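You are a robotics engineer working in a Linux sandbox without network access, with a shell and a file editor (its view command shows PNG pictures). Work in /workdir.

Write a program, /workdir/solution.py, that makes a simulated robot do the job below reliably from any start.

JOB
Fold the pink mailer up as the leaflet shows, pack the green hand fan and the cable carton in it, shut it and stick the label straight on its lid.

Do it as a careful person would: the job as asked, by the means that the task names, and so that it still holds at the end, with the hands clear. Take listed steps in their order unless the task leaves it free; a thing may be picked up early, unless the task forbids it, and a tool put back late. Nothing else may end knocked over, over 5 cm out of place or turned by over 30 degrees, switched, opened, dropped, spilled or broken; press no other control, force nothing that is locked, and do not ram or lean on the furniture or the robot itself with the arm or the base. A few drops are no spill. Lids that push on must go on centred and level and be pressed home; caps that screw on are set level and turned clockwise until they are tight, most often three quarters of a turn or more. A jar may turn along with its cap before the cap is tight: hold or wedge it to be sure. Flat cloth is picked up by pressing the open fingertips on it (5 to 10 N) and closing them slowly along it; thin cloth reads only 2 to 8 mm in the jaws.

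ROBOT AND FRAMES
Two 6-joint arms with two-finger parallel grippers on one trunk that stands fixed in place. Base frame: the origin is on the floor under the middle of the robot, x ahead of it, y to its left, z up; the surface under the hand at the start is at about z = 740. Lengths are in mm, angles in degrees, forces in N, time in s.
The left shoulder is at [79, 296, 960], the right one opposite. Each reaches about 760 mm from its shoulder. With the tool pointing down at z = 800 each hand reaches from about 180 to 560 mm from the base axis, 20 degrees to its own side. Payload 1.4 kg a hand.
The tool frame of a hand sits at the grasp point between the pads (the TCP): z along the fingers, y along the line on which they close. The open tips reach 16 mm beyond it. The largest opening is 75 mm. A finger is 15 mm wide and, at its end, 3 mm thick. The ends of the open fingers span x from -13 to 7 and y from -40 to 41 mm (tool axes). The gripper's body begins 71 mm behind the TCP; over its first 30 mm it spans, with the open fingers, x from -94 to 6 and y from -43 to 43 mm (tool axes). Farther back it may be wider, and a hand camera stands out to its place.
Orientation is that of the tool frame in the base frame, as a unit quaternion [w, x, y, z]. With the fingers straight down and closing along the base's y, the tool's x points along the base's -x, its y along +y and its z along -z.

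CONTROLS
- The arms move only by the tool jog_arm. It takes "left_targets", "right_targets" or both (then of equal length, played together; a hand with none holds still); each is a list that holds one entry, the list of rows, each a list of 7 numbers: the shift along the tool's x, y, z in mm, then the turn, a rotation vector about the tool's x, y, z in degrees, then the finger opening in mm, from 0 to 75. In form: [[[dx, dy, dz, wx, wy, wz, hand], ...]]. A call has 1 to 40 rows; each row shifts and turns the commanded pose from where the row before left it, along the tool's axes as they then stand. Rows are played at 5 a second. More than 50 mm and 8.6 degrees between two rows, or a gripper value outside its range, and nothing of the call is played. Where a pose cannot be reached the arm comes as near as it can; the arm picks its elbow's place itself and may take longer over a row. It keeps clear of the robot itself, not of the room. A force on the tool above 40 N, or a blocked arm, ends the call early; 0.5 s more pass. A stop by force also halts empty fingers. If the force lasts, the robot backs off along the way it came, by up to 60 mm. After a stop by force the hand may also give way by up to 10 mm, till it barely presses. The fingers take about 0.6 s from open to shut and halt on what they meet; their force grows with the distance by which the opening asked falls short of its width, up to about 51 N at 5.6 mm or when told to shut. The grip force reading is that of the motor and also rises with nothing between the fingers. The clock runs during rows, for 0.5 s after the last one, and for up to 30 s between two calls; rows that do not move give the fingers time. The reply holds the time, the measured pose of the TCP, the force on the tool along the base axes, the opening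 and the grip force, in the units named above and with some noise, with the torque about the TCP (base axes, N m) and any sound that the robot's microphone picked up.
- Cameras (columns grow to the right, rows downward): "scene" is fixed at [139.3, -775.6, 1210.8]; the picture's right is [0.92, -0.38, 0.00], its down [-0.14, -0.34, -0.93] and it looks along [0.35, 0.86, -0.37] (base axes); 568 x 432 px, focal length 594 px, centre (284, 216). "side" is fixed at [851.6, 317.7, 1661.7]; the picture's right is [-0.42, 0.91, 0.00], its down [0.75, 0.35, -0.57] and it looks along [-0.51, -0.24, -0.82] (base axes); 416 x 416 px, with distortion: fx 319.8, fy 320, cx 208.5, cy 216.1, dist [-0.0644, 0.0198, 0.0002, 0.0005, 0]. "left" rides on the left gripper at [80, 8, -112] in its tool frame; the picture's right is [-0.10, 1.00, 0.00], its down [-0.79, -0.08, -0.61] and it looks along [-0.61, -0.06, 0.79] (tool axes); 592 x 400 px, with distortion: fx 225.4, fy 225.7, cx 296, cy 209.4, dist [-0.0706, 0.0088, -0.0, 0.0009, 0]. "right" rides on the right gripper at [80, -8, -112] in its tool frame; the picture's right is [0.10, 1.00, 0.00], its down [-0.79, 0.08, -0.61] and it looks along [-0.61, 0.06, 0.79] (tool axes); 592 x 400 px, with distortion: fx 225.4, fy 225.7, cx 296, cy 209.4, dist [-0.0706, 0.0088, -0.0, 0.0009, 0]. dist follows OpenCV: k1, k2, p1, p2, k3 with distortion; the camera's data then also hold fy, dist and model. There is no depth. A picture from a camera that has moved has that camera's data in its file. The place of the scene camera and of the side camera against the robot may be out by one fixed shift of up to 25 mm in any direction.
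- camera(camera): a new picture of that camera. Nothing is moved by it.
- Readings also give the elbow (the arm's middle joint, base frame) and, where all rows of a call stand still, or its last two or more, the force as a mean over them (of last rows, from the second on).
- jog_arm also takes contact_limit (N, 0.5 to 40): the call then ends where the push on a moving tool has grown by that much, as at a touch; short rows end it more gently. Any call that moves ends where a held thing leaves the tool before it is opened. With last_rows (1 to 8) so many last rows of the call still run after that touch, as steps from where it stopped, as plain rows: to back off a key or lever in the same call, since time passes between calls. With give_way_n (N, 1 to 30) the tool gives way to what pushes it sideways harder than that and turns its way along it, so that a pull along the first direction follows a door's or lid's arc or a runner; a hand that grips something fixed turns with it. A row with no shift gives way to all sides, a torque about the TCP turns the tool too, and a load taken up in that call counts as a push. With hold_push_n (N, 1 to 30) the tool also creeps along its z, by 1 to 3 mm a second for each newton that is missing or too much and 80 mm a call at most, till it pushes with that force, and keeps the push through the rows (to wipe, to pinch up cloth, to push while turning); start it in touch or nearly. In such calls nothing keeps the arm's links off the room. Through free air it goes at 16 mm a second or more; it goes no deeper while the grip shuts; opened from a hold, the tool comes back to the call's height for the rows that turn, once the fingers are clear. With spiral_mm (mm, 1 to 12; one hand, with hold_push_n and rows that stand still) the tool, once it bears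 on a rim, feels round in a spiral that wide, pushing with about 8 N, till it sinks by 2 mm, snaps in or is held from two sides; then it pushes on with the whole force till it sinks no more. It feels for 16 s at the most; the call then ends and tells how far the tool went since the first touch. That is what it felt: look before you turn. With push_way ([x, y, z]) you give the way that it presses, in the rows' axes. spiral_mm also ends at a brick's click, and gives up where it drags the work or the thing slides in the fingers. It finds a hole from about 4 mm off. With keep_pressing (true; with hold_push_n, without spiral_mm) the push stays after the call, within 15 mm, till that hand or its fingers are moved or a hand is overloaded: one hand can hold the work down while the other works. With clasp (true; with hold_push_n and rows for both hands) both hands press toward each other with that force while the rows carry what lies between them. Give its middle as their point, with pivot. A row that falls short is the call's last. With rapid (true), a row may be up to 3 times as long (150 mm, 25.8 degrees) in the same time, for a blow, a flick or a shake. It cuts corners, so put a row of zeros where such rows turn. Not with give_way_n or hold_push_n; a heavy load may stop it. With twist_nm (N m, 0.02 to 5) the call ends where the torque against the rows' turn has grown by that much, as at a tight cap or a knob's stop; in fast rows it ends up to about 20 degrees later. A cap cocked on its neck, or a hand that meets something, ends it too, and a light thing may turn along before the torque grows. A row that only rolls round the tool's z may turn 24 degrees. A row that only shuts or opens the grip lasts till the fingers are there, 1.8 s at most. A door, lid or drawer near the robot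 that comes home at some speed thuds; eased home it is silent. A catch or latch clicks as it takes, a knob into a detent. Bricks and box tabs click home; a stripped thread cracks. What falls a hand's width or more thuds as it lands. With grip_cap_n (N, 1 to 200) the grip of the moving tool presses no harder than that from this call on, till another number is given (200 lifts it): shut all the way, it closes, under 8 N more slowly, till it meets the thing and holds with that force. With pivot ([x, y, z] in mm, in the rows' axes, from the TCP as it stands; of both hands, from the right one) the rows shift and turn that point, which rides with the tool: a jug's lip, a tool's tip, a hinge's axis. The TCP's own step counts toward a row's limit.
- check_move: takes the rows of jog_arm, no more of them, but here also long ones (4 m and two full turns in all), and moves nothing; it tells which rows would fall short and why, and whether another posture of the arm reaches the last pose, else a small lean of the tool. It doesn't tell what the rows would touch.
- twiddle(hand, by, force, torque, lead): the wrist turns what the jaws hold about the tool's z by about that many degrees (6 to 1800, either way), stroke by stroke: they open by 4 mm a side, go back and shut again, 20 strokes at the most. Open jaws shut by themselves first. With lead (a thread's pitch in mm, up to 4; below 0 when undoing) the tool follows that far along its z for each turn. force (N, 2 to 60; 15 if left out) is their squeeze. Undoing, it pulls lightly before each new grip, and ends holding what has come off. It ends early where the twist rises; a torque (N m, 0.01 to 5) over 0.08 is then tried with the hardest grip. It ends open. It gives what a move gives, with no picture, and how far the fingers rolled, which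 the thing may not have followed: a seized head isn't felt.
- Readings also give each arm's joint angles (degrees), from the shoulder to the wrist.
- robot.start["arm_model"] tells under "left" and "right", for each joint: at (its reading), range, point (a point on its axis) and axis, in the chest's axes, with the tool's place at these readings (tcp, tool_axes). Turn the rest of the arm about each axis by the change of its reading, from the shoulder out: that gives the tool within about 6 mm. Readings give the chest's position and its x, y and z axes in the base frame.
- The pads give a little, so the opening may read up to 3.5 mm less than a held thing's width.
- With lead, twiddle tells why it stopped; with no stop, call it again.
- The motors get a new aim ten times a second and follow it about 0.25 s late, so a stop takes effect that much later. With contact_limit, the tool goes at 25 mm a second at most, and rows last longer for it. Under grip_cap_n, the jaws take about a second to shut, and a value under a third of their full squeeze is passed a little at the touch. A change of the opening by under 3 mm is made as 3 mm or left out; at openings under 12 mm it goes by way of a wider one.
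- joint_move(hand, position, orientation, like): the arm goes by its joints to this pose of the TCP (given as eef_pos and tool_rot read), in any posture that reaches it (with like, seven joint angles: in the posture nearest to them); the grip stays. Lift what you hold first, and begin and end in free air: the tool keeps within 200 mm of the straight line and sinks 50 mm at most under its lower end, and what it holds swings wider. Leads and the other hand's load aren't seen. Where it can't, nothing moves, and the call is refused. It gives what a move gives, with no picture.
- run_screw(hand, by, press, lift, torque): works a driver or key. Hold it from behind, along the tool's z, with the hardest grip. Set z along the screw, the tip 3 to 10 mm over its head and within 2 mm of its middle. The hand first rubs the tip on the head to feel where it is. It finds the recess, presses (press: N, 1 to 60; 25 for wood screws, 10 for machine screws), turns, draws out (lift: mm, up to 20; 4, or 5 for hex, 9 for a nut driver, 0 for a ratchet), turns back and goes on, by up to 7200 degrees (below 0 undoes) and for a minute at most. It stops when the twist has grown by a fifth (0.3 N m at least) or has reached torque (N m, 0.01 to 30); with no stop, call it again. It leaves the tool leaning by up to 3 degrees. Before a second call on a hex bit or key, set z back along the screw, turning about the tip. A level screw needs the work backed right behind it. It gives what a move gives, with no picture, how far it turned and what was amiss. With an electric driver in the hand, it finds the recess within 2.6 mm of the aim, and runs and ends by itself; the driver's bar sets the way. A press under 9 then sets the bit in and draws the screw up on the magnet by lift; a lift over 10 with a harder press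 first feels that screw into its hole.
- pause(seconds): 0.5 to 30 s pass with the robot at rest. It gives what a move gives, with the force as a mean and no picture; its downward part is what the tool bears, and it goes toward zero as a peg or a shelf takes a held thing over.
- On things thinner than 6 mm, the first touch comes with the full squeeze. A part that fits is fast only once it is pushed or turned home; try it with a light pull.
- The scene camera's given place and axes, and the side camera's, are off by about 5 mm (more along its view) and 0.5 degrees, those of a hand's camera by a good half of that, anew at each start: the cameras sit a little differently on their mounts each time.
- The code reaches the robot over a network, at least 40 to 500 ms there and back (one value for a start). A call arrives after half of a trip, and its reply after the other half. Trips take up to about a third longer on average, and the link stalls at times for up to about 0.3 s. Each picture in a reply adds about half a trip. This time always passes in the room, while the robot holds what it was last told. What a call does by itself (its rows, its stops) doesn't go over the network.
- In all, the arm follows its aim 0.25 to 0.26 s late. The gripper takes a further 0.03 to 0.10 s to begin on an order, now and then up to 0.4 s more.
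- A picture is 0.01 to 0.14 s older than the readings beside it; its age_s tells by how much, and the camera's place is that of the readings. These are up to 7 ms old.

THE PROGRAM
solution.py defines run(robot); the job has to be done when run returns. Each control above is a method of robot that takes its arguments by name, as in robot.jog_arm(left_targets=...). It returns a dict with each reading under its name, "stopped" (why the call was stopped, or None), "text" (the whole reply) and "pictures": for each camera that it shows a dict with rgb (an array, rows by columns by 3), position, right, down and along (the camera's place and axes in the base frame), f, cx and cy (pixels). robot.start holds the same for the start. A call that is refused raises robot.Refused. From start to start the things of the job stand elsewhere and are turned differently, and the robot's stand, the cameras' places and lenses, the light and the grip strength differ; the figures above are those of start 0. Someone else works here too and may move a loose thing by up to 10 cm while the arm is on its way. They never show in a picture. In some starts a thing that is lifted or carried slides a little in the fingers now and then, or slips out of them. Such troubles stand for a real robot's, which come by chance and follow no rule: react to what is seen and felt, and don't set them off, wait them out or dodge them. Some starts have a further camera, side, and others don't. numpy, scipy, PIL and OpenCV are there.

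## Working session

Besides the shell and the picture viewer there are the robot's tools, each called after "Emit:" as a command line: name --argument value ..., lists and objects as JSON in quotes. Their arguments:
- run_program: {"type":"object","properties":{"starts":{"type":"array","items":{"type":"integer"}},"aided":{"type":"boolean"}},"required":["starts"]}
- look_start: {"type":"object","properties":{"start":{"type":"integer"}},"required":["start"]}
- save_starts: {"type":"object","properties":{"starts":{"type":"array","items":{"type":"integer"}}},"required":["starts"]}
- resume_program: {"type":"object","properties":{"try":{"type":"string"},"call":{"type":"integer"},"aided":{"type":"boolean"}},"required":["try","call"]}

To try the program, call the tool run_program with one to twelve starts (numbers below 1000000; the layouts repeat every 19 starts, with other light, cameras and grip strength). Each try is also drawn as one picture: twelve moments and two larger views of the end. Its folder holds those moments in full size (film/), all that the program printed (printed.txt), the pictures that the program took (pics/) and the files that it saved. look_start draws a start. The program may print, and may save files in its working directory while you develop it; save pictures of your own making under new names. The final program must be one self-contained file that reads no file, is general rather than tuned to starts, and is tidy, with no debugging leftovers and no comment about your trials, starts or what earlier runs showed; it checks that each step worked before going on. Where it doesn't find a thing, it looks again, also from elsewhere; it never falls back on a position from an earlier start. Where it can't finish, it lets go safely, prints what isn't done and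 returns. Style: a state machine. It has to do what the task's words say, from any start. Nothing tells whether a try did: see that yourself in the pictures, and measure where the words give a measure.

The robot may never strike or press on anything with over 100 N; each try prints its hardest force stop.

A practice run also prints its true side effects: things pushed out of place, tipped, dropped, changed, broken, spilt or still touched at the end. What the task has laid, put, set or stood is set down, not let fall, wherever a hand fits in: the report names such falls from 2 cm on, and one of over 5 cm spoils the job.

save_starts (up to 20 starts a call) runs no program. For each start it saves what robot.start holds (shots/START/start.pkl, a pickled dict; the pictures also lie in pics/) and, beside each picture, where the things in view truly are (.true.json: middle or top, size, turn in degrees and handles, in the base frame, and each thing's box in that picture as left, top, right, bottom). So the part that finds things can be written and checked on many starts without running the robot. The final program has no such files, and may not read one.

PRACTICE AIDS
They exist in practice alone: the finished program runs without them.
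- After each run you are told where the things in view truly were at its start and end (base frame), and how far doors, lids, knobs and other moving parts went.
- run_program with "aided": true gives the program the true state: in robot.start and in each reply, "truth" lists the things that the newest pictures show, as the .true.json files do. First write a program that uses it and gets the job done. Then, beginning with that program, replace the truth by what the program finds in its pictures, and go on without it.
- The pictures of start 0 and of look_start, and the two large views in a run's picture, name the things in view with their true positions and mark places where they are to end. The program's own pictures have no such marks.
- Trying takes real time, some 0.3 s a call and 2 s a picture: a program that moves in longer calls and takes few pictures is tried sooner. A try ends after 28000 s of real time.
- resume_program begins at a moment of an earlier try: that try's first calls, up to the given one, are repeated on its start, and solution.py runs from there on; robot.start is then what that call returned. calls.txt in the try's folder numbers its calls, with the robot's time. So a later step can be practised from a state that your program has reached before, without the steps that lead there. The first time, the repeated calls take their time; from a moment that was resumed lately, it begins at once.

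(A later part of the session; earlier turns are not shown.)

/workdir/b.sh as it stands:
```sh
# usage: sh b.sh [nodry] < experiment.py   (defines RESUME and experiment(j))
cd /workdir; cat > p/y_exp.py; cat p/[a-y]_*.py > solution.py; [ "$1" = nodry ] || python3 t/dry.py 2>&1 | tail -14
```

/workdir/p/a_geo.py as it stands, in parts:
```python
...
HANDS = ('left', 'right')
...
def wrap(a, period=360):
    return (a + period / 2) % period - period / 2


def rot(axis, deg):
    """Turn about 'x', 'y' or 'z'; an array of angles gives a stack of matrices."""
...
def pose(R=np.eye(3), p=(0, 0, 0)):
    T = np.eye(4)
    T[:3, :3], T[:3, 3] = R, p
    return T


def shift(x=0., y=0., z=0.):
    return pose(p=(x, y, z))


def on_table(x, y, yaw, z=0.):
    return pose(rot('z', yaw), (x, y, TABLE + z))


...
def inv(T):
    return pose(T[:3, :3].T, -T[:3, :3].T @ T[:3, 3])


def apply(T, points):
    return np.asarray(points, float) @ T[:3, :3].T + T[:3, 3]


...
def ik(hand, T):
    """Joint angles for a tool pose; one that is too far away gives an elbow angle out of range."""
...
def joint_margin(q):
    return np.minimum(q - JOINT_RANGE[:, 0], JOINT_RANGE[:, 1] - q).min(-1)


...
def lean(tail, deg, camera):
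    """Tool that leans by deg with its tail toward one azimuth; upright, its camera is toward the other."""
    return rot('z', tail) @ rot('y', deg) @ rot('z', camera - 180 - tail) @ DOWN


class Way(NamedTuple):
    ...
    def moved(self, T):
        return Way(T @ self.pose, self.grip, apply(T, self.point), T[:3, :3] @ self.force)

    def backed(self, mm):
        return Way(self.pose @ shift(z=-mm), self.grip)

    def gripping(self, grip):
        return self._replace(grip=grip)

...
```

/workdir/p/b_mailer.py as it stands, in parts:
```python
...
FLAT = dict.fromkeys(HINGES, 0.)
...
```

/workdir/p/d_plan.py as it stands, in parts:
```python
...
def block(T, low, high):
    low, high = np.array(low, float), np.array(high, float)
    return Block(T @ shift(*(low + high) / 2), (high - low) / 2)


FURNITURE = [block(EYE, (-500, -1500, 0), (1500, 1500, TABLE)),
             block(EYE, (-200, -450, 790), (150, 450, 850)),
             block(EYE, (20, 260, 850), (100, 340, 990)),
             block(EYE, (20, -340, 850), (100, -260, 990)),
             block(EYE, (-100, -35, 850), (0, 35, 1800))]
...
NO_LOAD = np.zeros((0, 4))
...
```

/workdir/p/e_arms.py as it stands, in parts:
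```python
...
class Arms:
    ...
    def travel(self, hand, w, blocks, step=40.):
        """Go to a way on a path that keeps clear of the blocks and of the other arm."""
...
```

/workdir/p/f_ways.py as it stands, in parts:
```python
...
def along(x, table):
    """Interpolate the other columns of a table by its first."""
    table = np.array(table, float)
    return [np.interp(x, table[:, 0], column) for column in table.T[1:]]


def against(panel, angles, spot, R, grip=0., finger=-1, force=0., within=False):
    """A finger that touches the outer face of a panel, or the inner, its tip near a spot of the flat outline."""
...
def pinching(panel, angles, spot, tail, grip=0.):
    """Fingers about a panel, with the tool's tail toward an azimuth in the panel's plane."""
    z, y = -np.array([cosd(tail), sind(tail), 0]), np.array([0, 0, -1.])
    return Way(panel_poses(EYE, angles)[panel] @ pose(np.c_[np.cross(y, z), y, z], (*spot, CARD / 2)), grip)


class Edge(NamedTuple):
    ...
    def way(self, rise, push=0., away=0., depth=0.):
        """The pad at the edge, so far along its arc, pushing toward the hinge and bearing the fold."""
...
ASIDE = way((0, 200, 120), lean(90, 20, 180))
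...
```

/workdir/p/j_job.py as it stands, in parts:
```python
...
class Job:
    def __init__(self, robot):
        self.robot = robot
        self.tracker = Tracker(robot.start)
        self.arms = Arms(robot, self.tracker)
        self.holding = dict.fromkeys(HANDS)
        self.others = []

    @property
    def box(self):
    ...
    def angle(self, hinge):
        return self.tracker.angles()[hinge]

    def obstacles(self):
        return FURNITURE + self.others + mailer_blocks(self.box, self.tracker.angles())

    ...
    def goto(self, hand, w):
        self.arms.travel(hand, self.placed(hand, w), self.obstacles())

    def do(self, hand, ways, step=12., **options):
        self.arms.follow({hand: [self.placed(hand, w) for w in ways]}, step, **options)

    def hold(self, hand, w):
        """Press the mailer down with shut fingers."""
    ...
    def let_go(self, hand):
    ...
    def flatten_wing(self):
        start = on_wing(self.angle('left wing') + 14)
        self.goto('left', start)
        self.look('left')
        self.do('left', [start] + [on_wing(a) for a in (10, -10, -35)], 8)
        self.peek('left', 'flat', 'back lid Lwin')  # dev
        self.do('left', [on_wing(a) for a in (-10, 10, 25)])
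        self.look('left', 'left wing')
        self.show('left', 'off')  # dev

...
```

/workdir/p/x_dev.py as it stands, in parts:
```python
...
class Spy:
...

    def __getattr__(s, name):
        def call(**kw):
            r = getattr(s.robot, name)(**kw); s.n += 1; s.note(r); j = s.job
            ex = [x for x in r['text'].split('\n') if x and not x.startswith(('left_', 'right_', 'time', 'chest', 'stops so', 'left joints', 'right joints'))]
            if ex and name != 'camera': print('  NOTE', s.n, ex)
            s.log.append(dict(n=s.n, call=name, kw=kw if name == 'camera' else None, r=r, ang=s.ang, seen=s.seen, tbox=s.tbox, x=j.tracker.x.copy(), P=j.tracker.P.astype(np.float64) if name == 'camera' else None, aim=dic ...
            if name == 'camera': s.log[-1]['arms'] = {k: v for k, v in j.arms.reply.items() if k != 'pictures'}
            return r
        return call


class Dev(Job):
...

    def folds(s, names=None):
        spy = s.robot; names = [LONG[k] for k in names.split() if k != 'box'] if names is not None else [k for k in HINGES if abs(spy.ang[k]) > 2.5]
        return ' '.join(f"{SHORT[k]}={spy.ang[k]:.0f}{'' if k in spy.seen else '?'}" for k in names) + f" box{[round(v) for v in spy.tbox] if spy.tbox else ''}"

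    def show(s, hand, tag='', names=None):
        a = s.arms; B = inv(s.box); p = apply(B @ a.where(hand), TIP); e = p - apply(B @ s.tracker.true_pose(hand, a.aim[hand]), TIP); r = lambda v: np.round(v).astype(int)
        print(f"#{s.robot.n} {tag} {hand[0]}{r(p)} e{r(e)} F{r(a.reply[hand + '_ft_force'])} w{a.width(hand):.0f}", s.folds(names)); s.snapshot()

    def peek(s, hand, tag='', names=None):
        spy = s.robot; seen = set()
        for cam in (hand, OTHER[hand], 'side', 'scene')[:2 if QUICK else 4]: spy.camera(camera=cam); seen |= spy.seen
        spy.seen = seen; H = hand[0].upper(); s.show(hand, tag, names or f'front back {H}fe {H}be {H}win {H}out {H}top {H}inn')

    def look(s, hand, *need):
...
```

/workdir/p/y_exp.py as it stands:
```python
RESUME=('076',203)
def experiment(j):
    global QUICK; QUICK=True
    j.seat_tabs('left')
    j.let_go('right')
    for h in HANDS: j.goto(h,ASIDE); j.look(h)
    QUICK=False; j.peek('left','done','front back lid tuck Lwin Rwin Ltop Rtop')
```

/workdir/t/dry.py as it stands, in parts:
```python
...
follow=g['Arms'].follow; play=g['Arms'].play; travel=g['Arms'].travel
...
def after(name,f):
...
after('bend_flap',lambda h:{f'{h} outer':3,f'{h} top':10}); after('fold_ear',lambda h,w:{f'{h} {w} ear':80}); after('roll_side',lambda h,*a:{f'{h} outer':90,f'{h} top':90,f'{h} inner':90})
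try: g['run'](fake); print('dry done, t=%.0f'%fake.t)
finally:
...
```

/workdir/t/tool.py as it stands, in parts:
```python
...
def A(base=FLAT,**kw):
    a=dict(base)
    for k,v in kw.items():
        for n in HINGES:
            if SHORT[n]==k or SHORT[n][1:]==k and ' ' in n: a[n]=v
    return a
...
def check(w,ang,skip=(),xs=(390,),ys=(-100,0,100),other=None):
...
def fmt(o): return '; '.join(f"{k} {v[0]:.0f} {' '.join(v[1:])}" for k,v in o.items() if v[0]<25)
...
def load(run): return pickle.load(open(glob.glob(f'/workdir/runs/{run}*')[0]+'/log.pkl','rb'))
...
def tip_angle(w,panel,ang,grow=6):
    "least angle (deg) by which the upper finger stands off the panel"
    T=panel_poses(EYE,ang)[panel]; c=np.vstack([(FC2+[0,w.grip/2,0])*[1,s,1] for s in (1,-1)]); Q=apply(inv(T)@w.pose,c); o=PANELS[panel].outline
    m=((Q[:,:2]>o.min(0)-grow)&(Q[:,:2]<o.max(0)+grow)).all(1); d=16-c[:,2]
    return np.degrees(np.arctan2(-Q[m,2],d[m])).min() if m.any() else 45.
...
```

```bash
cd /workdir; cat >> p/f_ways.py <<'E'

HOLD_RIM = way((-10, 111.5, 79), lean(95, 38, 185), force=(0, 0, -15))
WING_LEANS = [(-12, 70, 45, 225), (20, 85, 45, 240), (55, 100, 45, 240), (90, 115, 45, 240), (120, 130, 45, 240),
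              (150, 145, 45, 240), (176, 155, 47, 235)]


def behind_wing(angle, force=0.):
    angles = {**FLAT, 'back': 88, 'lid': -4 * (angle > 100), 'left wing': angle}
    return against('left wing', angles, (205, 155), lean(*along(angle, WING_LEANS)), force=force)


def tuck_pinch(tuck, grip=0.):
    return pinching('tuck', {**FLAT, 'back': 88, 'tuck': tuck}, (303, 20), 30, grip)


def on_tuck(lid, tuck, tool, grip=50.):
    """The upper fingertip of the hand that pinched the tuck, now open, on the tuck's outer face."""
    return against('tuck', {**FLAT, 'back': 88, 'lid': lid, 'tuck': tuck}, (289, 12), tuck_pinch(tool).pose[:3, :3], grip, 1)


def on_lid(lid, force=0.):
    return against('lid', {**FLAT, 'back': 89, 'lid': lid}, (238, 10), lean(150, 12, 150), force=force)


LID_DOWN = [on_tuck(*key) for key in ((0, 72, 72, 20), (0, 76, 72, 35), (0, 82, 72), (0, 100, 66), (3, 118, 55), (12, 119, 50),
                                      (22, 119, 46), (32, 118, 43), (42, 117, 41), (52, 116, 40), (60, 114, 39), (68, 110, 38))]
E
cat > p/g_goods.py <<'E'


# ---------------------------------------------------------------- the goods

class Goods(NamedTuple):
    """A thing to pack, in a frame on the table under its middle with x along it."""
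    parts: list
    spot: tuple
    width: float
    packed: np.ndarray
    lean: float

    def blocks(self, T):
        return [block(T, *part) for part in self.parts]

    def balls(self):
        balls = []
        for low, high in self.parts:
            r = (high[2] - low[2]) / 2
            axes = [np.linspace(a + .8 * r, b - .8 * r, int((b - a) / r / 1.5) + 1) for a, b in zip(low[:2], high[:2])]
            balls += [(x, y, low[2] + r, r) for x in axes[0] for y in axes[1]]
        return np.array(balls)

    def grasp(self, camera, tilt):
        """Fingers on both long sides, with the camera toward one end and the tail leaning toward it."""
        return way(self.spot, lean(camera, tilt, camera), self.width + 26)


GOODS = {'fan': Goods([((2, -46, 0), (95, 46, 42)), ((-95, -18, 0), (2, 18, 30))], (-30, 0, 10), 36,
                      pose(rot('y', -10) @ rot('z', -90), (2, 0, 10)), 0),
         'carton': Goods([((-37.5, -20, 0), (37.5, 20, 18))], (0, 0, 4), 40, pose(p=(2, 52, 31)), 22)}
E
cat >> p/j_job.py <<'E'

    def pick(self, name, grasp):
        goods, arms = GOODS[name], self.arms
        T = self.things[name]
        w = grasp.moved(T)
        arms.travel('left', w.moved(shift(z=55)), self.obstacles())
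        arms.follow({'left': [w] + [w.gripping(0)] * 7}, 10, grip_cap_n=35)
        self.show('left', 'shut', '')  # dev
        del self.things[name]
        balls = goods.balls()
        arms.load['left'] = np.c_[apply(inv(grasp.pose), balls[:, :3]), balls[:, 3]]
        arms.follow({'left': [w.gripping(0).moved(shift(z=60))]})

    def put(self, name, grasp, T, height):
        goods, arms = GOODS[name], self.arms
        w = grasp.gripping(0).moved(T)
        arms.travel('left', w.moved(shift(z=height)), self.obstacles())
        self.peek('left', 'above', 'back lid')  # dev
        arms.follow({'left': [w.moved(shift(z=15)), w, w]}, 10)
        self.peek('left', 'down', 'back lid')  # dev
        arms.load['left'] = NO_LOAD
        free = w.gripping(goods.width + 9)
        arms.follow({'left': [free] * 4 + [free.moved(shift(z=height))]}, 10, grip_cap_n=200)
        self.things[name] = T
        self.peek('left', 'put', 'back lid')  # dev
        print(self.robot.thing(name))  # dev

    def pack(self, name):
        goods = GOODS[name]
        grasp = goods.grasp(180, goods.lean)
        options = [self.things[name] @ pose(rot('z', a)) for a in ((0, 180) if name == 'carton' else (0,))]
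        self.things[name] = max(options, key=lambda T: joint_margin(ik('left', T @ grasp.pose)))
        self.pick(name, grasp)
        self.put(name, grasp, self.box @ goods.packed, 95)

    def fold_wing(self, hand):
        start = behind_wing(self.angle(f'{hand} wing') - 14)
        self.goto(hand, start.moved(shift(5, 30, 10)))
        self.look(hand)
        self.do(hand, [start] + [behind_wing(a, 1) for a in np.linspace(5, 176, 14)] + [behind_wing(176, 2)] * 3)
        self.peek(hand, 'flat', 'back lid Lwin Rwin')  # dev
        self.do(hand, [behind_wing(a) for a in (160, 140, 120, 105, 90, 75, 62)] + [behind_wing(62).backed(40)])
        self.look(hand, f'{hand} wing')
        self.show(hand, 'off', 'back lid Lwin Rwin')  # dev

    def shut_lid(self):
        self.goto('left', tuck_pinch(0, 40).backed(65))
        self.look('left', 'lid')
        self.do('left', [tuck_pinch(0, 40)] + [tuck_pinch(0)] * 7, grip_cap_n=15)
        self.do('left', [tuck_pinch(a) for a in np.linspace(0, 72, 7)])
        self.peek('left', 'bent', 'lid tuck Lwin Rwin')  # dev
        for i in range(0, 12, 2):
            self.do('left', LID_DOWN[i:i + 2], 8, grip_cap_n=200)
            self.peek('left', 'down', 'lid tuck Lwin Rwin')  # dev
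        self.do('left', [LID_DOWN[-1].backed(50)])
        self.look('left', 'lid')
        self.show('left', 'off', 'lid tuck Lwin Rwin')  # dev

    def press_lid(self):
        lid = self.angle('lid')
        self.goto('left', on_lid(lid - 12))
        self.do('left', [on_lid(a) for a in np.linspace(lid, 90, 4)] + [on_lid(90, 15)] * 4)
        self.peek('left', 'pressed', 'lid tuck Lwin Rwin')  # dev
        self.do('left', [on_lid(90), on_lid(70)])
        self.look('left', 'lid')
        self.show('left', 'off', 'lid tuck Lwin Rwin')  # dev
E
python3 - <<'E'
s=open('/workdir/p/j_job.py').read()
s=s.replace("        self.others = []\n","        self.others = []\n        self.things = {}\n")
s=s.replace("        return FURNITURE + self.others + mailer_blocks","        goods = [b for name, T in self.things.items() for b in GOODS[name].blocks(T)]\n        return FURNITURE + self.others + goods + mailer_blocks")
open('/workdir/p/j_job.py','w').write(s)
s=open('/workdir/p/x_dev.py').read()
s=s.replace("    def __getattr__(s, name):","    def thing(s, n):\n        t = s.things[n]; B = on_table(*np.array(s.tbox)[[0, 1, 3]]); return n + ('' if n in s.seen else '?'), apply(inv(B), t['centre']).round(), round(wrap(t['yaw'] - s.tbox[3])), t['tilt']\n\n    def __getattr__(s, name):")
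s=s.replace("    def folds(s,","    def know(s):\n        th = s.robot.things\n        for n in ('fan', 'carton'): s.things[n] = on_table(*(np.array(th[n]['centre'][:2]) + s.bias[:2]), th[n]['yaw'] + 90 * (n == 'fan'))\n        L = on_table(*(np.array(th['label']['centre'][:2]) + s.bias[:2]), th['label']['yaw'] + 90); s.label = L @ shift(z=75)\n        s.others = [block(L, (-28, -62, 0), (95, 62, 76))]\n\n    def folds(s,")
open('/workdir/p/x_dev.py','w').write(s)
s=open('/workdir/t/dry.py').read()
s=s.replace("try: g['run']","after('fold_wing',lambda h:{f'{h} wing':88}); after('shut_lid',lambda:{'lid':66,'tuck':105}); after('press_lid',lambda:{'lid':90,'tuck':90})\ntry: g['run']")
open('/workdir/t/dry.py','w').write(s)
E
cat > t/o9.py <<'E'
from tool import *
OPEN=A(front=88,back=88,fe=90,be=90,out=90,top=88,inn=92,win=88)
keys=((0, 72, 72, 20), (0, 76, 72, 35), (0, 82, 72), (0, 100, 66), (3, 118, 55), (12, 119, 50),(22, 119, 46), (32, 118, 43), (42, 117, 41), (52, 116, 40), (60, 114, 39), (68, 110, 38))
for k,w in zip(keys,LID_DOWN): print(k,fmt(check(w,A(OPEN,lid=k[0],tuck=k[1]),('tuck',),xs=(370,),ys=(-20,40,100),other=HOLD_RIM)))
for a in (-14,20,60,100,140,176): w=behind_wing(a); an=A(OPEN,Lwin=a,lid=-4*(a>100)); print(a,round(tip_angle(w,'left wing',an)),fmt(check(w,an,('Lwin',),xs=(370,),other=HOLD_RIM)))
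O=A(OPEN,win=0)
for n,g in GOODS.items(): print(n,fmt(check(g.grasp(180,g.lean).moved(g.packed).gripping(g.width+9),O,xs=(370,),ys=(-20,40,100))))
E
cd t; python3 o9.py; cd ..
sh b.sh <<'E'
RESUME=('077',225)
def experiment(j):
    global QUICK; QUICK=True
    j.things={}; j.know()
    j.pack('fan'); j.pack('carton')
    j.hold('left',HOLD_RIM); j.fold_wing('right')
    j.hold('right',HOLD_RIM); j.let_go('left'); j.fold_wing('left')
    j.shut_lid(); j.press_lid(); j.let_go('right')
    for h in HANDS: j.goto(h,ASIDE); j.look(h)
    QUICK=False; j.peek('left','done','front back lid tuck Lwin Rwin Ltop Rtop')
E
```

```text
(0, 72, 72, 20) lim 14 q2 y100; card 23 rail tuck
(0, 76, 72, 35) lim 12 q2 y100; card 23 rail tuck
(0, 82, 72) lim 11 q2 y100; card 24 rail tuck
(0, 100, 66) lim 14 q2 y100
(3, 118, 55) lim 20 q2 y100; card 25 f+0 lid
(12, 119, 50) lim 21 q2 y100; card 25 f+0 lid
(22, 119, 46) lim 20 q2 y100
(32, 118, 43) lim 19 q2 y100
(42, 117, 41) lim 16 q2 y100; card 25 f+0 lid
(52, 116, 40) lim 13 q2 y100; card 19 f-0 front
(60, 114, 39) lim 11 q2 y100; card 19 f+1 lid
(68, 110, 38) lim 10 q2 y100; card 17 f+1 lid
-14 0 lim -11 q3 y100
20 11 lim 14 q3 y100
60 26 
100 30 lim 21 q5 y-100
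140 31 lim 19 q5 y-100
176 11 card 3 f-0 lid
fan card 4 yawm tuck
carton card 0 yawm tuck
('fan?', array([-134.,  375.,   21.]), -165, 4)
slow plan 6 s pack
slow plan 4 s pack
('carton?', array([152., 293.,   9.]), -172, 0)
TROUBLE 259 the left arm cannot reach that far ['experiment', 'new', 'fold_wing', 'goto', 'travel2', 'travel']
dry done, t=69
```

```bash
cd /workdir; wc -l p/*.py; cat b.sh
```

```text
  219 p/a_geo.py
   71 p/b_mailer.py
  232 p/c_track.py
  125 p/d_plan.py
   98 p/e_arms.py
  157 p/f_ways.py
   31 p/g_goods.py
  329 p/j_job.py
  109 p/x_dev.py
   10 p/y_exp.py
 1381 total
# usage: sh b.sh [nodry] < experiment.py   (defines RESUME and experiment(j))
cd /workdir; cat > p/y_exp.py; cat p/[a-y]_*.py > solution.py; [ "$1" = nodry ] || python3 t/dry.py 2>&1 | tail -14
```

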